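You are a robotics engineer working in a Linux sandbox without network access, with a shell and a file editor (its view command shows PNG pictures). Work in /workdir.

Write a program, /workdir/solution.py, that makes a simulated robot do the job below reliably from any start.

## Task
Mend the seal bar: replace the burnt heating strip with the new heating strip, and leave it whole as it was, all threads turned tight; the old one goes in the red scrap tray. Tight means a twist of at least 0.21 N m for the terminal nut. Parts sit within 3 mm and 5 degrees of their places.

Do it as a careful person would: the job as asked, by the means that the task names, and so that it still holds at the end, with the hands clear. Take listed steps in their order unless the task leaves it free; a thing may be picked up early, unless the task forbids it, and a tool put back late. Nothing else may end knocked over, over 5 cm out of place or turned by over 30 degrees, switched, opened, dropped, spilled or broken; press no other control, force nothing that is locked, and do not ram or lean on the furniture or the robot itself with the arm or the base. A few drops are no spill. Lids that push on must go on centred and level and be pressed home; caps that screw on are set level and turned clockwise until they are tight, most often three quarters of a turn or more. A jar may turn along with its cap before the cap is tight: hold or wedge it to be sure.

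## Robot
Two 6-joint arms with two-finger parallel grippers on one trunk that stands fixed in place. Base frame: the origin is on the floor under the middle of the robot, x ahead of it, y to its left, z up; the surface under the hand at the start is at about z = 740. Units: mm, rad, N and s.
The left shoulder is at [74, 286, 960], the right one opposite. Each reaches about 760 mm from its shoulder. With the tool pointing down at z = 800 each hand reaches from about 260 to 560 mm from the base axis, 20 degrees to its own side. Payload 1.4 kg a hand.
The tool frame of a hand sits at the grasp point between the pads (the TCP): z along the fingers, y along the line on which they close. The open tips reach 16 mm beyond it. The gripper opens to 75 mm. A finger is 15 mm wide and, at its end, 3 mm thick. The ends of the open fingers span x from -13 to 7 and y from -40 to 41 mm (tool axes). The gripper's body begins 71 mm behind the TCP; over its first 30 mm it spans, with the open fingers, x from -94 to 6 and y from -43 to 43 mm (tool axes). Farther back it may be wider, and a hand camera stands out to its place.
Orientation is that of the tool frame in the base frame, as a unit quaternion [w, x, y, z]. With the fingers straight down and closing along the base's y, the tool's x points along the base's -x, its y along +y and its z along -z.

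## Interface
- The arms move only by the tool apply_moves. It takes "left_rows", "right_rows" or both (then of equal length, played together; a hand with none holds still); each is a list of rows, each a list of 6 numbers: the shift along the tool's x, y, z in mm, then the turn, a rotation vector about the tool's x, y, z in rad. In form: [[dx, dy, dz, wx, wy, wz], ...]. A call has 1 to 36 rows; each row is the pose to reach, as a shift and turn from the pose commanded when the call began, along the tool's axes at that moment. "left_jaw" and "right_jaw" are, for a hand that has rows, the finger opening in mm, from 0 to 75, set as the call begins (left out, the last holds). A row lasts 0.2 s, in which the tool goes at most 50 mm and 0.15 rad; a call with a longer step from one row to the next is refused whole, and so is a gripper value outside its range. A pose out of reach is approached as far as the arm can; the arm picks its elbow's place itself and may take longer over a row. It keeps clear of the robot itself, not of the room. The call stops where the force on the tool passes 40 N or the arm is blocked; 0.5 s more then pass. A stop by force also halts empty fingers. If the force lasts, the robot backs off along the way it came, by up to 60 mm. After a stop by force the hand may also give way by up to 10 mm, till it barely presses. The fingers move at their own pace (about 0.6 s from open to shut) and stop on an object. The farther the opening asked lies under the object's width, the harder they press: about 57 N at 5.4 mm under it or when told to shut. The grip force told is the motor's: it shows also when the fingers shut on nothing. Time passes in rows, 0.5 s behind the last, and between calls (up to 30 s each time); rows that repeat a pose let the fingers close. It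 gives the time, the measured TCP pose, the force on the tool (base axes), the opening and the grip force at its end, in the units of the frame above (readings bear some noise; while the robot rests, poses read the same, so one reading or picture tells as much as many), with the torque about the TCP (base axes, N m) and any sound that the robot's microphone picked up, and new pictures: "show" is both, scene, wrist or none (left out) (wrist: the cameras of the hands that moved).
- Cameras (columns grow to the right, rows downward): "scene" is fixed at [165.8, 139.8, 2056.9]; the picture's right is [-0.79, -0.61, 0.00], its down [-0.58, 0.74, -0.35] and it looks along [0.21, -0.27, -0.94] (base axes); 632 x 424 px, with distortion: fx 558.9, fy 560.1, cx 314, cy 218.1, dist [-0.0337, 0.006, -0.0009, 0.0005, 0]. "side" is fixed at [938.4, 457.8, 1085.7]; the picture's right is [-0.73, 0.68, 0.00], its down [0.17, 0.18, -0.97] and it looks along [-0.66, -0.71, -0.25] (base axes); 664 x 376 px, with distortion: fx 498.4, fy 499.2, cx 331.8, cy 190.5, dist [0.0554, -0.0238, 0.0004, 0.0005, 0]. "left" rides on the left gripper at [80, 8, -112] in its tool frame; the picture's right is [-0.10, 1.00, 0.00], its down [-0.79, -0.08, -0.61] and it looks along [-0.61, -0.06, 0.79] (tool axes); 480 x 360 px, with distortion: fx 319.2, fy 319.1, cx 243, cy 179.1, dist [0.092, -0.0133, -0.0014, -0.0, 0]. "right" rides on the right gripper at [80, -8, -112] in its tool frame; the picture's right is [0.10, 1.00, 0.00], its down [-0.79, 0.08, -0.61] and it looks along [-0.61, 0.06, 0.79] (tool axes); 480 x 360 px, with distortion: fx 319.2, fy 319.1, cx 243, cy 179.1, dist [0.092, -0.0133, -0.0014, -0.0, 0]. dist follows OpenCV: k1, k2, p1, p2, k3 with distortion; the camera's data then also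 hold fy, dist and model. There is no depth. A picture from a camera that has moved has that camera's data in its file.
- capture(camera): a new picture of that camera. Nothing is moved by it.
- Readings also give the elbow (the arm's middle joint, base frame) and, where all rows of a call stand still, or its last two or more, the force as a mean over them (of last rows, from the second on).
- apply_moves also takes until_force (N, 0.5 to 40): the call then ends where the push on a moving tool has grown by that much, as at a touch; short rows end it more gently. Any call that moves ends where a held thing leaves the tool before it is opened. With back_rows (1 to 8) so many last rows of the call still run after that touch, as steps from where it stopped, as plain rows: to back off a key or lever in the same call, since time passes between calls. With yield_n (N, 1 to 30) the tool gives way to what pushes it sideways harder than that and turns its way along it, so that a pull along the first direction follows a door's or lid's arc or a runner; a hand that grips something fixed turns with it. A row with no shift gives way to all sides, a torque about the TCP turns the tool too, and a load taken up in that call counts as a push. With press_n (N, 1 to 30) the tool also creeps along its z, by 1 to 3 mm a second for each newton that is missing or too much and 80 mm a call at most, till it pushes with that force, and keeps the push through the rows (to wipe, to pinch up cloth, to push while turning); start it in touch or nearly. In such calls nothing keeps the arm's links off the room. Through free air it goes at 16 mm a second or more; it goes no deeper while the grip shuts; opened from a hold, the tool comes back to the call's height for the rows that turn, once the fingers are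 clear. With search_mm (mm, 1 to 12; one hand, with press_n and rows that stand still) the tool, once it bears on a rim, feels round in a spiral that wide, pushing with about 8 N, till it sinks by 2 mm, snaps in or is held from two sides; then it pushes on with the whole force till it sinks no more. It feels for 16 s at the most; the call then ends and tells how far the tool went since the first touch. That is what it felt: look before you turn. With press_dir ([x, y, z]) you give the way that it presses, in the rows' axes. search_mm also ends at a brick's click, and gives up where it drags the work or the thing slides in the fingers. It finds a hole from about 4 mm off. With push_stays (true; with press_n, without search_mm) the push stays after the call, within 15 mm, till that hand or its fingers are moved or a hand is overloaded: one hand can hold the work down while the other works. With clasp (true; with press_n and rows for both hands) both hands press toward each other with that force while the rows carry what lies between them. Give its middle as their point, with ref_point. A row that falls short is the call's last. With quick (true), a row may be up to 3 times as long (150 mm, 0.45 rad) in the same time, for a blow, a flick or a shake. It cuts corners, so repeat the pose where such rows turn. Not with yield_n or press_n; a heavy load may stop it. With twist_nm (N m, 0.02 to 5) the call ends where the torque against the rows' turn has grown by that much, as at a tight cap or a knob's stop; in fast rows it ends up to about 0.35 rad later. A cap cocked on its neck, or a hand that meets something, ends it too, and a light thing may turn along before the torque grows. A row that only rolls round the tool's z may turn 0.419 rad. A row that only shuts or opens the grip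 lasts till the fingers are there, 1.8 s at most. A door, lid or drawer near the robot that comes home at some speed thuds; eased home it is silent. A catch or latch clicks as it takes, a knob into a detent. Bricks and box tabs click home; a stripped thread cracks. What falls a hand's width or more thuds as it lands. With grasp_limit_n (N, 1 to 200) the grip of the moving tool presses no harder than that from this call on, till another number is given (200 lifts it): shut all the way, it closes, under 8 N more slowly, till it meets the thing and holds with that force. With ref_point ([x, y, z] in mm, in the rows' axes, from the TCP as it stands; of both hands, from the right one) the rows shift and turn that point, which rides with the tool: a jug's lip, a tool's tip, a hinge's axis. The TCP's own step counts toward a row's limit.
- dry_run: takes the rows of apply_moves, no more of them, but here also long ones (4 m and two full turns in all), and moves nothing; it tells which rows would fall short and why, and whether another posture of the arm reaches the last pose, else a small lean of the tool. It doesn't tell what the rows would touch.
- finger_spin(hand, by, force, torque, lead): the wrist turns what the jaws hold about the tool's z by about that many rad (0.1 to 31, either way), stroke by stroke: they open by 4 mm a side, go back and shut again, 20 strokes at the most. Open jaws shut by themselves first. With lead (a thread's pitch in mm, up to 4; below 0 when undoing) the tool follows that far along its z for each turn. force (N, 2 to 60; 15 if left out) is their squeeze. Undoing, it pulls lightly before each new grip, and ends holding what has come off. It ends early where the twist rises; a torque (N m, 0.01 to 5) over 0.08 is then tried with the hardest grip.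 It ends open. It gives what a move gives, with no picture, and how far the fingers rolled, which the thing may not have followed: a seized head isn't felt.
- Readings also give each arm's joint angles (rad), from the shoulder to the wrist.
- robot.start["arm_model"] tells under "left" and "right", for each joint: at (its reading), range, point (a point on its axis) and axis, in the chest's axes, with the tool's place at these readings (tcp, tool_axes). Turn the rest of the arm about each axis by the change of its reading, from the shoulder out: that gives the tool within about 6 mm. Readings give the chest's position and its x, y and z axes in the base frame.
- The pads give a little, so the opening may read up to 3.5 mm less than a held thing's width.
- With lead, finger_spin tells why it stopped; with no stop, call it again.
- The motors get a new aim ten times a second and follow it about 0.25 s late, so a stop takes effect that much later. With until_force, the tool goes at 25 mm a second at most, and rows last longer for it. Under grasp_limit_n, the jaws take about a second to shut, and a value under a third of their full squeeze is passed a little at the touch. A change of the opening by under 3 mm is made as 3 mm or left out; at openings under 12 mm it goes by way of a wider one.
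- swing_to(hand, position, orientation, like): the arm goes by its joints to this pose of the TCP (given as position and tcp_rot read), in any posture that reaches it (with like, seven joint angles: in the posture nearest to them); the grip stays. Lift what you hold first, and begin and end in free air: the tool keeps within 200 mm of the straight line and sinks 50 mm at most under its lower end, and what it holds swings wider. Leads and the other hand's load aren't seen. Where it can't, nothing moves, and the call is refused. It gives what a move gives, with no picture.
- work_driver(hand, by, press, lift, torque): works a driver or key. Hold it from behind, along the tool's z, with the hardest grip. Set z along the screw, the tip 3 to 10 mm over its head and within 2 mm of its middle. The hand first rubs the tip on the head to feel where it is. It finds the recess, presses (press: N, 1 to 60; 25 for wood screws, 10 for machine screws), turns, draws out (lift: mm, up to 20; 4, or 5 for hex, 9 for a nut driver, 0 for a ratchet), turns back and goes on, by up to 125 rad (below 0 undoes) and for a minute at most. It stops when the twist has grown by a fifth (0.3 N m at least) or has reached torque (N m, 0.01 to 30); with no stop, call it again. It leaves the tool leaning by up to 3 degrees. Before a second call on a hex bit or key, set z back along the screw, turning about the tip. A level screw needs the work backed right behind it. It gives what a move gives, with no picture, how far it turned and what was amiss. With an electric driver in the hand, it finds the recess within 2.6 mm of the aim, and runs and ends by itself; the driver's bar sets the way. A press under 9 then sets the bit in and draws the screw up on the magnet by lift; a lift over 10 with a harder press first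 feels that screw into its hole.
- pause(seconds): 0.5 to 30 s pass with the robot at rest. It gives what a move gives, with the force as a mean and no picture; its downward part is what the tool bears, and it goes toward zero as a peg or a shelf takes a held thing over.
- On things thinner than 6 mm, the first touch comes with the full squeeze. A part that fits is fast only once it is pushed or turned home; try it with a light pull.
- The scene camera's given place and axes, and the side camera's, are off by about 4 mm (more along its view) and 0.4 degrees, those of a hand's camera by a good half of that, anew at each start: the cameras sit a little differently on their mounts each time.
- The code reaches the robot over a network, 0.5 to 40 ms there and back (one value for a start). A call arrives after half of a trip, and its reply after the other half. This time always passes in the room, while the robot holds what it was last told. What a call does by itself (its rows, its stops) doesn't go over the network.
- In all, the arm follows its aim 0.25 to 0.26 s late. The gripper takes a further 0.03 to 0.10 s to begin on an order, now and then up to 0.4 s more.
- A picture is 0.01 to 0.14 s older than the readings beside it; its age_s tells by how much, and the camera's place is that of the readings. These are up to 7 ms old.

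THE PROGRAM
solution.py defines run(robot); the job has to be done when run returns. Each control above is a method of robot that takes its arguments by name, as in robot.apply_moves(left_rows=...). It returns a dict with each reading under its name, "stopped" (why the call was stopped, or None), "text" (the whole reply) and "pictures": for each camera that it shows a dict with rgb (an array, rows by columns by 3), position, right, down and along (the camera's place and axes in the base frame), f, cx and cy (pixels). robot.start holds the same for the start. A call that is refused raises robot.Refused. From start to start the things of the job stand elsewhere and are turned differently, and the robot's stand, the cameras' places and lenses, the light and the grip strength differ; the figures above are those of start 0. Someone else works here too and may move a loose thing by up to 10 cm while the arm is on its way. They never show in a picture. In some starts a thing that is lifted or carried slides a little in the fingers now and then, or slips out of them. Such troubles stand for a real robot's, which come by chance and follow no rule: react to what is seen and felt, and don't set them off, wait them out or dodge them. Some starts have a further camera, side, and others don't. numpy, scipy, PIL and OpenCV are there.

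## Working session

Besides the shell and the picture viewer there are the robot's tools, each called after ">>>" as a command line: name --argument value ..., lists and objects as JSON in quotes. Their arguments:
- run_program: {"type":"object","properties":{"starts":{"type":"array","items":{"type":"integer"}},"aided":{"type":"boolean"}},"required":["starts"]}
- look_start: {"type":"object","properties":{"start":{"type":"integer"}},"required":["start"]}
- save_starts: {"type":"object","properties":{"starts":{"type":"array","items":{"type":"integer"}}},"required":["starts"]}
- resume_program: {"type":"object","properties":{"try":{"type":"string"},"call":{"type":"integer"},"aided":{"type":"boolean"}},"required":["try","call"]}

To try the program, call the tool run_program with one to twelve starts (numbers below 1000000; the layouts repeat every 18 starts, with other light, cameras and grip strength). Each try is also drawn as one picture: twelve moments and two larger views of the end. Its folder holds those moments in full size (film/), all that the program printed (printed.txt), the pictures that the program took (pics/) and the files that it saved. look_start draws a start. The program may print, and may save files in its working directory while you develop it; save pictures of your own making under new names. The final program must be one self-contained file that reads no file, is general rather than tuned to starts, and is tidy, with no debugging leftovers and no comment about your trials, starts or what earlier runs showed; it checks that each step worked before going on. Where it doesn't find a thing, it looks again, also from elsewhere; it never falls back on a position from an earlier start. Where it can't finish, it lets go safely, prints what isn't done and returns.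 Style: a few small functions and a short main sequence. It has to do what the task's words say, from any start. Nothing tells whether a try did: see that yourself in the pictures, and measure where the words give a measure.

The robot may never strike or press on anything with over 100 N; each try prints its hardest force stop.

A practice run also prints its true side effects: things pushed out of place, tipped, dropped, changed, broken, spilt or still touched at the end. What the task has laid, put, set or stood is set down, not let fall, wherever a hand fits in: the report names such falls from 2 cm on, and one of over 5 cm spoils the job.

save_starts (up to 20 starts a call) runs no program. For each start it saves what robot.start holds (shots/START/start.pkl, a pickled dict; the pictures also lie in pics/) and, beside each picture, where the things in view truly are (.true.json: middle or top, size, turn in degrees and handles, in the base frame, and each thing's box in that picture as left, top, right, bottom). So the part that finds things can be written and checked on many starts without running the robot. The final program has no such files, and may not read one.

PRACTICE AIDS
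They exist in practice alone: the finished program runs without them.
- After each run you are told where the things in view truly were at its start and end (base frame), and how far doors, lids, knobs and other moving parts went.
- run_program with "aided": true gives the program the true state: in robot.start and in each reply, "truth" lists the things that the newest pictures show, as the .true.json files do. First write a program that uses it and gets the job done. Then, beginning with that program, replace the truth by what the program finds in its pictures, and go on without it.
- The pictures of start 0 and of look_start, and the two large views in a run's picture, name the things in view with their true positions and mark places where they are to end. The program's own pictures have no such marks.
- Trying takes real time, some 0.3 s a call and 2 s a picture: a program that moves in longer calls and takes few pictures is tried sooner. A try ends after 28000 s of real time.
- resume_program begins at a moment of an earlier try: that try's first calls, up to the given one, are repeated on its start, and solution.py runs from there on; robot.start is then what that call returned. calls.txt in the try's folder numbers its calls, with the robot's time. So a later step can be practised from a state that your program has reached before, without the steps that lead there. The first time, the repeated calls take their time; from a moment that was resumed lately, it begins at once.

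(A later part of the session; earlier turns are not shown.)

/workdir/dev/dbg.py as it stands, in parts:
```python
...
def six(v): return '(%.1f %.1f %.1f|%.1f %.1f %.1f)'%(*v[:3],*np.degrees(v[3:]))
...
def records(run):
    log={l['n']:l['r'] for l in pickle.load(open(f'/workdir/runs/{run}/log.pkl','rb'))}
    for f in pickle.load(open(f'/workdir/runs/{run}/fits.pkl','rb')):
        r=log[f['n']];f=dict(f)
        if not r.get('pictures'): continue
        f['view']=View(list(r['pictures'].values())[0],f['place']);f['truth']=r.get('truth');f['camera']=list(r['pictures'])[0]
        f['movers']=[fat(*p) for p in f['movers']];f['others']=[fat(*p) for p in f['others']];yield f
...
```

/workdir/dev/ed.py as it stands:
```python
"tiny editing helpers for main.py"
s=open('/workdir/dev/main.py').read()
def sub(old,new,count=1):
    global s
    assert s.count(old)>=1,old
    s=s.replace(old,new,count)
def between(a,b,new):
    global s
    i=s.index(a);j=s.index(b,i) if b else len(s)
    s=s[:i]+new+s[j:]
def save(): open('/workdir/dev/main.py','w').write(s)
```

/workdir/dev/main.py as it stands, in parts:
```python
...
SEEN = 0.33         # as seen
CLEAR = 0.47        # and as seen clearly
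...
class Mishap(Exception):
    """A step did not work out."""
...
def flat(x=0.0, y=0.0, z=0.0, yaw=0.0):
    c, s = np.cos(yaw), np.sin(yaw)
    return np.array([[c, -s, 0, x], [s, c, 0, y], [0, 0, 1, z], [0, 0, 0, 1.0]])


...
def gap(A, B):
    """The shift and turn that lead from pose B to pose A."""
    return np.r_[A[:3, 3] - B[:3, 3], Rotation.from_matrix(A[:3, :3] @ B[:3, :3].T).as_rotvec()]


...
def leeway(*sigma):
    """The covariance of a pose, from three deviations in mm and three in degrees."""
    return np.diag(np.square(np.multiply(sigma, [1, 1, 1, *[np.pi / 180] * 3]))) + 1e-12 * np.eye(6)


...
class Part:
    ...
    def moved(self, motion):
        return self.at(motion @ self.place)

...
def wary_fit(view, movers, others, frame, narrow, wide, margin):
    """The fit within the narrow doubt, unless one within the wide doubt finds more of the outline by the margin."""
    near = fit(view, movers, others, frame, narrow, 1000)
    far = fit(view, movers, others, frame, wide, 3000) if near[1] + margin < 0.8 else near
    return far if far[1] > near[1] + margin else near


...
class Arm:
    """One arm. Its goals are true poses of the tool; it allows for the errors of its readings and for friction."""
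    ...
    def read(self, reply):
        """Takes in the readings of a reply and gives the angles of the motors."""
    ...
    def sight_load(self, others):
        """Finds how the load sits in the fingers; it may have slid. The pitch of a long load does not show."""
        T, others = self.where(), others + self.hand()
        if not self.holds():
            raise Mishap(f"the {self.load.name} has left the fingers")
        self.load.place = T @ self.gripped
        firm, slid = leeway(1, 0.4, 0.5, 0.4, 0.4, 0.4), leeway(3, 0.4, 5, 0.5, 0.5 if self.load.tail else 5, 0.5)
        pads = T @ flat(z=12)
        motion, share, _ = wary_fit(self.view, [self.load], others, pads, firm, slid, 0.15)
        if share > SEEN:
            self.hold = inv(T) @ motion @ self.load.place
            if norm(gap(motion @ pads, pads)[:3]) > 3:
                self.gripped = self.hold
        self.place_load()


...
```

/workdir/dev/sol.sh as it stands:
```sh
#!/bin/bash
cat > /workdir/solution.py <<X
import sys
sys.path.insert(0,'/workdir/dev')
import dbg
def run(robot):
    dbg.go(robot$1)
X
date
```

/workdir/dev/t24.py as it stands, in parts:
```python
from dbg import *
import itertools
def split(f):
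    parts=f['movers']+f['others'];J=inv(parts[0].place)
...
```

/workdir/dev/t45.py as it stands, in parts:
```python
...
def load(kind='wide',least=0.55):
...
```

View /workdir/view/a.jpg

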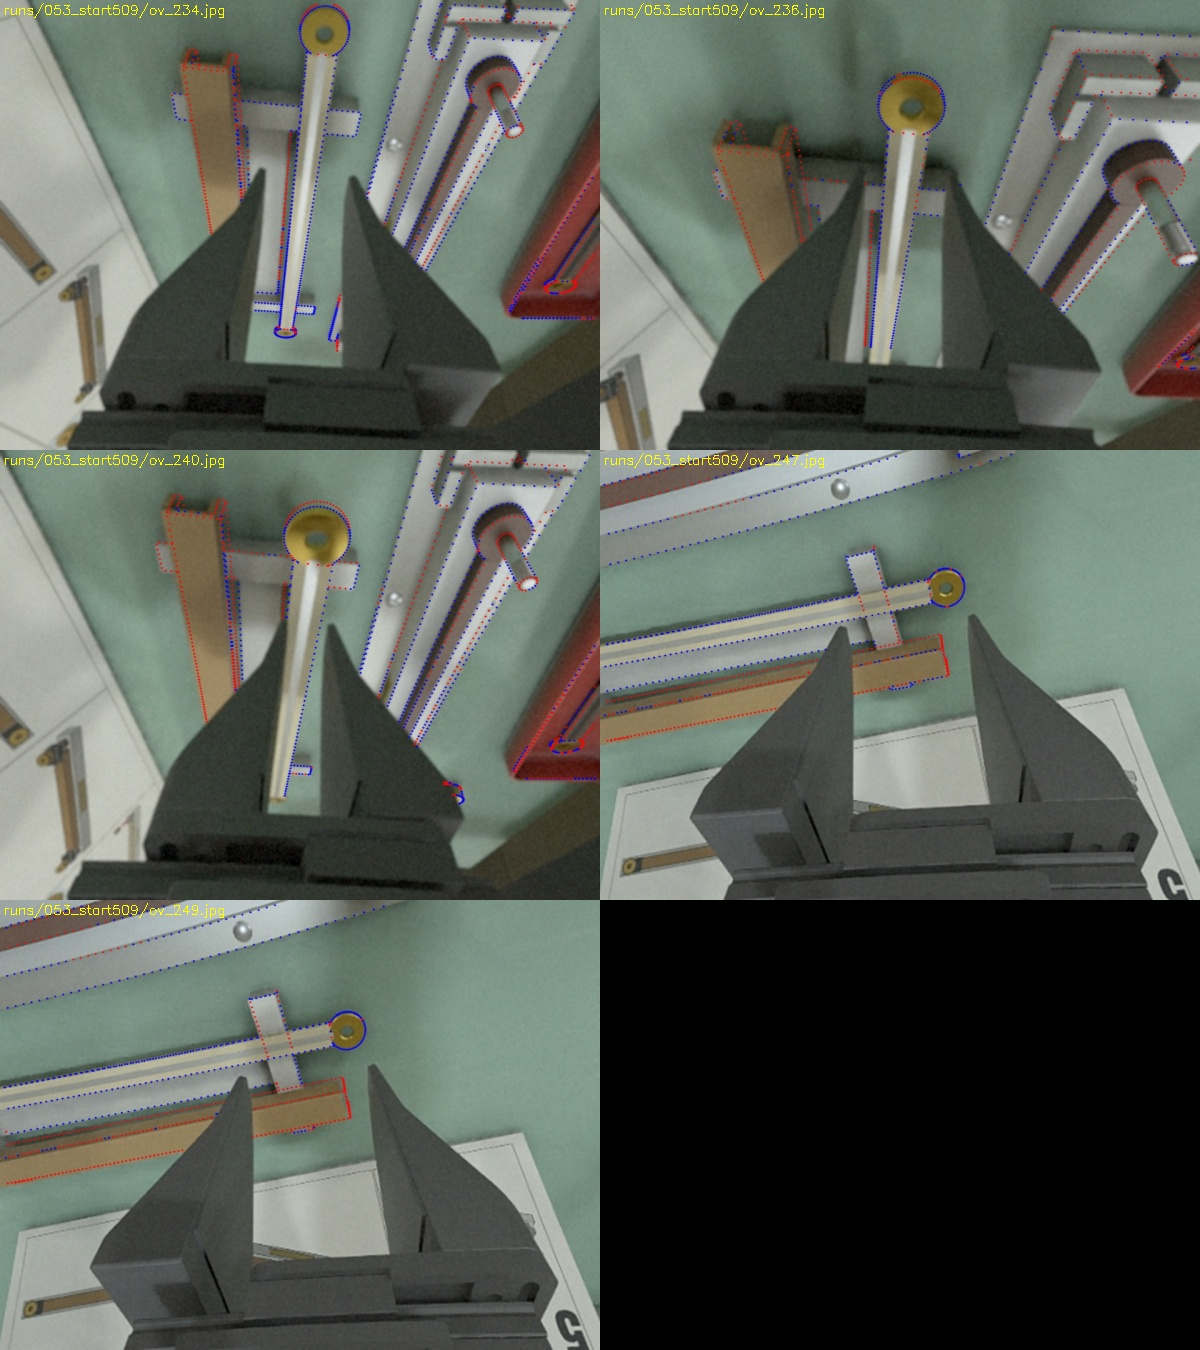

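```bash
cd /workdir/dev && python - <<'E'
from ed import *
sub('''        """Finds how the load sits in the fingers; it may have slid. The pitch of a long load does not show."""
        T, others = self.where(), others + self.hand()
        if not self.holds():
            raise Mishap(f"the {self.load.name} has left the fingers")
        self.load.place = T @ self.gripped
        firm, slid = leeway(1, 0.4, 0.5, 0.4, 0.4, 0.4), leeway(3, 0.4, 5, 0.5, 0.5 if self.load.tail else 5, 0.5)
        pads = T @ flat(z=12)
        motion, share, _ = wary_fit(self.view, [self.load], others, pads, firm, slid, 0.15)
        if share > SEEN:
''','''        """Finds how the load sits in the fingers; it may have slid down. The pitch of a long load does not show."""
        def tried(slide):
            motion, share, _ = wary_fit(self.view, [self.load.moved(slide)], others, slide @ pads, firm, slid, 0.15)
            return motion @ slide, share

        T, others = self.where(), others + self.hand()
        if not self.holds():
            raise Mishap(f"the {self.load.name} has left the fingers")
        self.load.place, pads = T @ self.gripped, T @ flat(z=12)
        firm, slid = leeway(1, 0.4, 0.5, 0.4, 0.4, 0.4), leeway(2.5, 0.4, 3, 0.5, 0.5 if self.load.tail else 5, 0.5)
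        motion, share = tried(np.eye(4))
        if share < CLEAR or gap(motion @ pads, pads)[2] > 3:
            lower = max((tried(flat(z=-drop)) for drop in (7, 14)), key=lambda found: found[1])
            motion, share = lower if lower[1] > min(share + 0.15, 0.6) else (motion, share)
        if share > SEEN:
''')
save()
E
cat > t84.py <<'E'
import sys,glob,os
import dbg
from dbg import *
import main
dbg.FITS=type('L',(),dict(append=lambda s,x:None))()
sl=Arm.sight_load.__closure__[1].cell_contents if Arm.sight_load.__closure__[1].cell_contents.__name__=='sight_load' else Arm.sight_load.__closure__[0].cell_contents
class F:
    def where(s): return s.T
    def hand(s): return []
    def holds(s): return True
    def place_load(s): pass
n=0
for d in sorted(glob.glob('/workdir/runs/05[23]_*'))[int(sys.argv[1])::2]:
    run=os.path.basename(d)
    if not os.path.exists(d+'/log.pkl'): continue
    rec=list(records(run))
    for i,f in enumerate(rec):
        a=f['args']
        if len(f['movers'])==1 and len(a)>2 and a[2]==1000 and abs(a[1][0,0]-1)<1e-6 and abs(a[1][1,1]-.16)<1e-6 and f['result'][1]<0.65:
            if run=='053_start510' and f['n']>182: continue
            near,far=f['result'],rec[i+1]['result'];old=far if far[1]>near[1]+.15 else near
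            A=F();pads=a[0];A.T=pads@flat(z=-12);A.load=f['movers'][0];A.hold=A.gripped=inv(A.T)@A.load.place;A.view=f['view'];G=A.gripped
            sl(A,f['others']);n+=1
            new=A.T@A.hold@inv(G)@inv(A.T)
            d_=gap(new@pads,old[0]@pads)
            if norm(d_[:3])>1: print(run[4:],f['n'],A.load.name[:5],'lean%2.0f'%np.degrees(np.arccos(-pads[2,2])),'%.2f/%.2f'%(near[1],far[1]),'old',six(gap(old[0]@pads,pads)),'new',six(gap(new@pads,pads)),flush=True)
print(n)
E
(OMP_NUM_THREADS=1 timeout 550 python t84.py 0 > /tmp/a0 2>&1 &  OMP_NUM_THREADS=1 timeout 550 python t84.py 1 > /tmp/a1 2>&1; wait); cat /tmp/a0 /tmp/a1
```

```text
(no output)
```

```bash
cd /workdir/dev; ls -la /tmp/a0 /tmp/a1; ls /workdir/runs/05[23]*/log.pkl | wc -l; sed -i 's/for d in sorted(glob.glob(.\/workdir\/runs\/05\[23\]_\*.))\[int(sys.argv\[1\])::2\]:/for d in sorted(glob.glob("\/workdir\/runs\/"+sys.argv[1])):/' t84.py; time OMP_NUM_THREADS=1 timeout 250 python t84.py 053_start510
```

```text
-rw-r--r-- 1 agent agent 0 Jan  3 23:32 /tmp/a0
-rw-r--r-- 1 agent agent 0 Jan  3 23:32 /tmp/a1
22
start510 182 end c lean45 0.13/0.72 old (-1.5 -1.5 6.6|-4.7 4.3 0.0) new (-0.3 0.2 -15.7|0.9 -0.9 -0.4)
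3
real	0m1.807s
user	0m1.414s
sys	0m0.289s
```

```bash
cd /workdir/dev && python - <<'E'
s=open('t84.py').read()
s=s.replace("    rec=list(records(run))\n    for i,f in enumerate(rec):","    import itertools\n    for f,g in itertools.pairwise(records(run)):").replace("rec[i+1]['result']","g['result']")
open('t84.py','w').write(s)
E
time (OMP_NUM_THREADS=1 timeout 400 python t84.py '052_*' > /tmp/a0 2>&1 &  OMP_NUM_THREADS=1 timeout 400 python t84.py '053_*' > /tmp/a1 2>&1; wait); cat /tmp/a0 /tmp/a1
```

```text
start420 242 new s lean 1 0.55/0.68 old (0.2 0.2 -0.2|-0.0 0.0 -0.3) new (0.6 1.0 -3.1|-1.8 1.6 -0.1)
start420 248 new s lean 0 0.55/0.55 old (-0.1 -0.2 -0.1|0.1 -0.0 0.1) new (0.9 1.2 -2.1|0.7 -0.7 -0.1)
start422 230 new s lean 0 0.54/0.70 old (0.6 0.9 -1.9|-0.0 0.0 -0.4) new (-0.1 -0.0 -0.1|0.0 0.0 -0.4)
start424 132 termi lean 0 0.55/0.71 old (2.7 -1.2 -3.3|-1.6 -3.8 -0.0) new (-0.1 0.1 0.0|-0.1 -0.1 0.0)
start437 351 termi lean 0 0.49/0.63 old (-0.4 0.1 -0.1|-0.1 -0.1 0.0) new (2.1 1.2 -3.3|1.2 -3.0 0.0)
143
start510 182 end c lean45 0.13/0.72 old (-1.5 -1.5 6.6|-4.7 4.3 0.0) new (-0.3 0.2 -15.7|0.9 -0.9 -0.4)
start514 160 end c lean 0 0.48/0.65 old (-0.2 2.7 -4.6|2.0 -0.1 -0.0) new (-0.3 -0.9 -0.2|0.1 -0.1 0.1)
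start514 266 cover lean12 0.56/0.67 old (0.1 0.4 -0.2|-0.0 0.1 0.2) new (0.1 2.1 -1.5|-2.2 0.1 0.5)
start514 350 termi lean 4 0.64/0.79 old (-0.7 -0.4 0.9|-2.0 3.7 -0.0) new (-0.2 0.1 -0.2|-0.1 0.1 0.0)
start519 403 termi lean 0 0.39/0.53 old (0.1 0.1 -0.2|-0.0 0.1 -0.0) new (2.9 0.4 -3.6|-0.1 -1.3 -0.0)
172
real	0m49.316s
user	1m27.020s
sys	0m4.158s
```

```bash
cd /workdir/dev && (OMP_NUM_THREADS=1 timeout 560 python dry.py 0 > /tmp/a0 2>&1 &  OMP_NUM_THREADS=1 timeout 560 python dry.py 1 > /tmp/a1 2>&1; wait); cut -c1-260 /tmp/a0 | tail -40; echo; cut -c1-260 /tmp/a1 | tail -40
```

```text
L 0 504 26s min  51 (s5) r38/19 r30:1.1(360,-400) r0/19 r0:0.7(300,-430) r45:1.9(360,-460) ~ r0:1.2(270,-490) r0:10.1(559,-274) r0:0.6 r0:0.5 r0:4.4 r45:1.8 r0:0.9 ~ r30:1.4 r38/19 r0:0.6 ~ r0/19
L 1 505 35s min  57 (s3) l38/17 l30:1.2(540,170) r0/19 r0:0.8(300,-250) r45:1.8(390,-340) r12:0.9(330,-370) r22:6.1(493,-205) r0:0.2 r0:0.6 r0:0.8 r45:3.2 r12:0.6 ~ l30:1.7 l38/17 r0:0.5 r0/19
L 2 506 54s min  35 (s5) r22/19 l22:1.0(510,80) r0/19 r0:1.2(270,-430) r22:1.8(330,-490) ~ ^ r0:1.2(300,-370) ~ r0:10.6(300,-580) ^ r0:0.5 ~ r0:0.7 r0:5.1 ~ ^ r22:1.9 ~ ^ r0:1.7 ~ l22:1.1 r22/19 r0:1.6 ~ r0/19
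L 3 507 33s min  48 (s5) r22/19 r30:1.3(510,-10) r0/19 r0:1.2(270,-460) r30:1.9(480,50) ~ r0:1.6(240,-520) ^ r0:10.2(458,-318) ~ r0:0.7 r0:1.0 r0:4.6 r30:0.7 r0:2.2 ~ ^ r30:0.6 r22/19 r0:1.7 ~ r0/19
L 4 40 41s min  67 (s2) r22/19 l22:0.7(420,50) r0/19 r0:1.4(300,-340) r22:1.5(360,-340) ~ r0:1.2(300,-400) r0:6.0(474,-206) r0:1.2 r0:0.7 r0:0.4 r22:1.2 r0:1.8 ~ r22:0.7 r22/19 r0:1.6 ~ r0/19
L 5 527 34s min  47 (s4) r0/19 r0:0.2(390,-130) l0/19 l0:0.4(390,350) r12:0.5(450,-130) l0:1.1(450,350) r30:6.0(483,97) l12:1.6 r12:0.6 r30:0.9 r12:0.4 l0:1.0 r0:0.3 r0/19 l0:0.4 l0/19
L 6 420 25s min  86 (s1) r45/10 r45:1.6(450,-430) r0/19 r0:0.6(360,-340) r45:2.2(390,-430) r0:0.9(300,-220) r22:5.8(566,-279) r12:9.1 r0:0.5 r0:0.6 r45:3.6 r0:0.3 r45:3.4 r45/9 r0:0.2 r0/19
L 7 5605 39s min  46 (s13) r22/19 r22:1.4(330,-370) r0/19 r0:0.9(300,-430) r22:2.0(300,-490) ~ ^ r0:1.3(270,-370) r12:5.8(459,-228) r0:0.8 r0:0.3 r0:0.3 r22:1.9 ~ ^ r0:1.4 ~ r30:1.5 ^ r22/19 r0:1.5 ~ r0/19
L 8 512 55s min  32 (s5) l45/17 l38:2.0(600,110) r0/19 r12:0.8(330,-340) r38:2.0(300,-280) ~ r22:0.9(330,-400) r30:6.7(501,-201) r12:0.4 r0:0.2 r30:1.4 ~ r38:3.2 r22:0.7 ~ l38:1.8 l45/17 r12:0.6 r0/19
L 9 64017 29s min  24 (s5) r12/19 r12:0.8(330,-370) r0/19 r0:0.6(330,-430) r12:1.2(330,-490) ~ ^ r0:1.0(270,-430) r12:13.8(538,-291) r0:0.8 r0:0.5 r12:7.8 ~ r12:1.1 ~ ^ r0:1.6 ~ r12:0.6 r12/19 r0:1.5 ~ r0/19
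L10 514 29s min  61 (s3) r0/19 r0:0.2(420,-280) l0/19 l0:0.2(420,200) r0:0.7(480,-280) l0:0.6(360,200) l22:6.0(539,59) l12:0.4 l0:0.6 l12:1.0 r0:0.5 l0:0.4 r0:0.2 r0/19 l0:0.2 l0/19
L11 425 33s min  38 (s5) l45/19 l30:1.0(480,110) r0/19 r0:0.7(330,-280) r45:2.3(330,-340) ^ r0:1.3(270,-250) r12:10.9(527,-159) r0:2.0 r0:0.3 r12:5.5 ~ r45:3.5 ^ r0:0.5 l30:1.7 l45/19 r0:0.5 r0/19
L12 516 31s min  85 (s5) r12/19 r12:0.6(510,-280) l12/19 l12:0.4(450,200) r22:1.4(570,-280) l12:0.9(510,230) l12:10.1(510,290) l30:1.0 l38:2.3 l12:4.9 r22:1.0 l12:0.9 r12:0.4 r12/19 l12:0.6 l22/19
L13 7807 31s min  43 (s5) r38/17 r30:1.1(360,-370) r0/19 r0:0.8(300,-400) r30:1.7(300,-340) ~ r12:1.0(300,-460) r22:5.7(527,-224) r0:0.5 r0:0.4 r0:0.4 r30:2.3 r12:0.7 ~ r30:2.1 r38/17 r0:0.5 ~ r0/19
L14 428 30s min  35 (s5) l45/19 l30:1.1(540,140) r0/19 r0:0.3(390,-250) r38:1.2(450,-250) r0:0.5(360,-310) r22:5.9(577,-138) r0:0.6 r0:0.7 r0:0.7 r38:2.7 r0:0.4 l30:1.7 l45/19 r0:0.4 r0/19
L15 519 25s min  17 (s5) r45/15 r38:0.9(510,-250) r0/19 r0:0.1(420,-340) r38:1.0(390,-400) r0:0.5(360,-460) r22:6.2(450,-520) r12:0.7 ~ r12:1.1 r0:0.9 ~ r38:2.3 r0:0.4 r38:2.2 r45/15 r0:0.3 r0/19
L16 8908 32s min  51 (s5) r12/19 r12:1.1(330,-370) r0/19 r0:1.3(270,-400) r30:1.6(570,-70) ~ r0:1.7(270,-460) r0:6.4(514,-257) r0:0.3 r0:0.9 r0:0.9 r30:0.6 r0:1.9 ~ r12:0.9 ^ r12/19 r0:1.5 ~ r0/19
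L17 143 42s min  53 (s5) r22/19 l22:1.2(510,80) r0/19 r0:0.8(270,-490) r22:1.6(330,-400) ~ ^ r0:1.1(330,-490) ^ r0:5.9(441,-251) ~ r0:0.4 r0:0.5 r0:0.4 r22:1.6 ~ ^ r0:1.9 ~ ^ r38:1.1 r22/19 r0:1.5 ~ r0/19

L 0 504 36s min  14 (s9) r0:0.5 r0:4.4 @446,-444 r30:15.9 ~ ^ @226,-411 r-30:10.8(240,-460) ~ r0:1.0 @444,-419 r45:3.3 ^ r38/19 @244,-436 r0:1.2 r0/19
L 1 505 34s min  11 (s9) r0:0.6 r0:0.8 @404,-419 r45:5.9 ~ ^ @404,-351 r45:1.1 @615,201 l30:1.8 l38/17 @247,-285 r0:1.2 r0/19
L 2 506 84s min  35 (s5) r0:0.7 @333,-641 r0:4.1 ~ ^ @416,-474 r45:1.7(330,-490) ~ r22:2.1 ^ @245,-354 r0:2.3(330,-490) ~ r0:2.4 ^ @527,140 l22:1.3 r22/19 @255,-357 r0:1.8 ~ r0/19
L 3 507 36s min  48 (s5) r0:1.0 r0:4.6 @542,30 r38:0.9 @273,-581 r0:2.4 ~ ^ @596,5 l38:2.9 r22/19 @226,-381 r-30:10.1 ~ r0/19
L 4 40 74s min  18 (s9) r0:0.7 r0:0.4 @374,-397 r45:5.0 ~ ^ @361,-470 r45:2.4(300,-520) ~ r0:2.3 ^ @412,99 r30:0.9 r22/19 @283,-430 r0:1.9 ~ ^ r0/19
L 5 527 32s min  47 (s4) r12:0.6 r30:0.9 @512,-149 r22:0.5 ~ @483,288 l30:2.1 @476,-114 r12:0.4 r0/19 @346,428 l38:2.8 l0/19
L 6 420 29s min  85 (s9) r0:0.5 r0:0.6 @423,-491 r45:3.6 @256,-141 r30:1.5(420,-370) r0:0.9 @395,-414 r45:3.5 r45/9 @304,-346 r38:1.2 r0/19
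L 7 5605 47s min  23 (s13) r0:0.3 r0:0.3 @202,-498 r12:12.4 ~ ^ @215,-354 r-30:13.4(270,-490) r0:1.6 ~ @315,-297 r22:1.2 r22/19 @384,-449 r38:3.2 ~ ^ r0/19
L 8 512 65s min  32 (s5) r0:0.2 r30:1.4 ~ @202,-288 r-30:14.9(390,-490) r38:3.8 ^ @392,-419 r0:1.2 ~ ^ @633,48 l45:8.3 l45/17 @286,-261 r0:0.6 r0/19
L 9 64017 34s min  24 (s5) r0:0.5 r12:7.8 ~ @232,-498 r22:1.3(330,-490) ~ r12:1.2 ^ @303,-491 r0:1.6 ~ @414,-389 r30:1.2 ^ r12/19 @319,-372 r0:1.5 r0/19
L10 514 32s min  41 (s9) l0:0.6 l12:1.0 @542,-299 r38:1.2 @316,278 l0:0.5 @504,-299 r12:0.3 r0/19 @409,257 l0:0.3 l0/19
L11 425 50s min  30 (s13) r0:0.3 r12:5.5 ~ @232,-348 r-14:10.3(330,-340) r45:3.5 ~ ^ @215,-234 r-14:11.4(270,-250) r0:0.5 @497,170 l30:1.8 l45/19 @414,-299 r45:1.7 r0/19
L12 516 38s min  85 (s5) l38:2.3 @454,283 l12:15.1 @584,-359 r30:1.7(570,-280) r12:1.9 @584,248 l22:1.1 @585,-248 r22:0.6 r12/19 @397,164 l12:0.6 l22/19
L13 7807 29s min  36 (s10) r0:0.4 r0:0.4 @202,-348 r-30:15.4(360,-430) r38:2.5 ~ ^ @362,-479 r45:1.4 ~ @393,-431 r45:2.6 ^ r38/17 @386,-384 r0:0.7 ~ r0/19
L14 428 20s min  13 (s9) r0:0.7 r0:0.7 @512,-269 r45:6.1 ^ @393,-371 r45:1.6 ~ @626,155 l38:1.9 l45/19 @474,-269 r45:1.2 r0/19
L15 519 13s min  17 (s5) r12:1.1 @394,-526 r0:8.5 ~ @464,-381 r38:2.3 @435,-428 r22:0.6 @457,-285 r38:2.4 r45/15 @474,-266 r0:0.3 r0/19
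L16 8908 15s min  20 (s10) r0:0.9 r0:0.9 @632,-89 r38:0.9 @356,-444 r12:16.2 ~ @414,-389 r45:3.8 ^ r12/19 @214,-406 r-30:10.3 ~ r0/19
L17 143 27s min  53 (s5) r0:0.5 r0:0.4 @232,-408 r-14:10.0(300,-430) ~ r22:2.1 ^ @392,-509 r38:1.0(330,-490) ~ r0:1.9 ^ @543,18 l30:1.3 r22/19 @356,-474 r0:1.9 ~ ^ r0/19
```

```bash
cd /workdir/dev && cp main.py main_054.py && ./sol.sh && cat ../solution.py; df -h /workdir | tail -1
```

```text
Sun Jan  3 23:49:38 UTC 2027
import sys
sys.path.insert(0,'/workdir/dev')
import dbg
def run(robot):
    dbg.go(robot)
/dev/vda        252G   13G   69G  16% /
```

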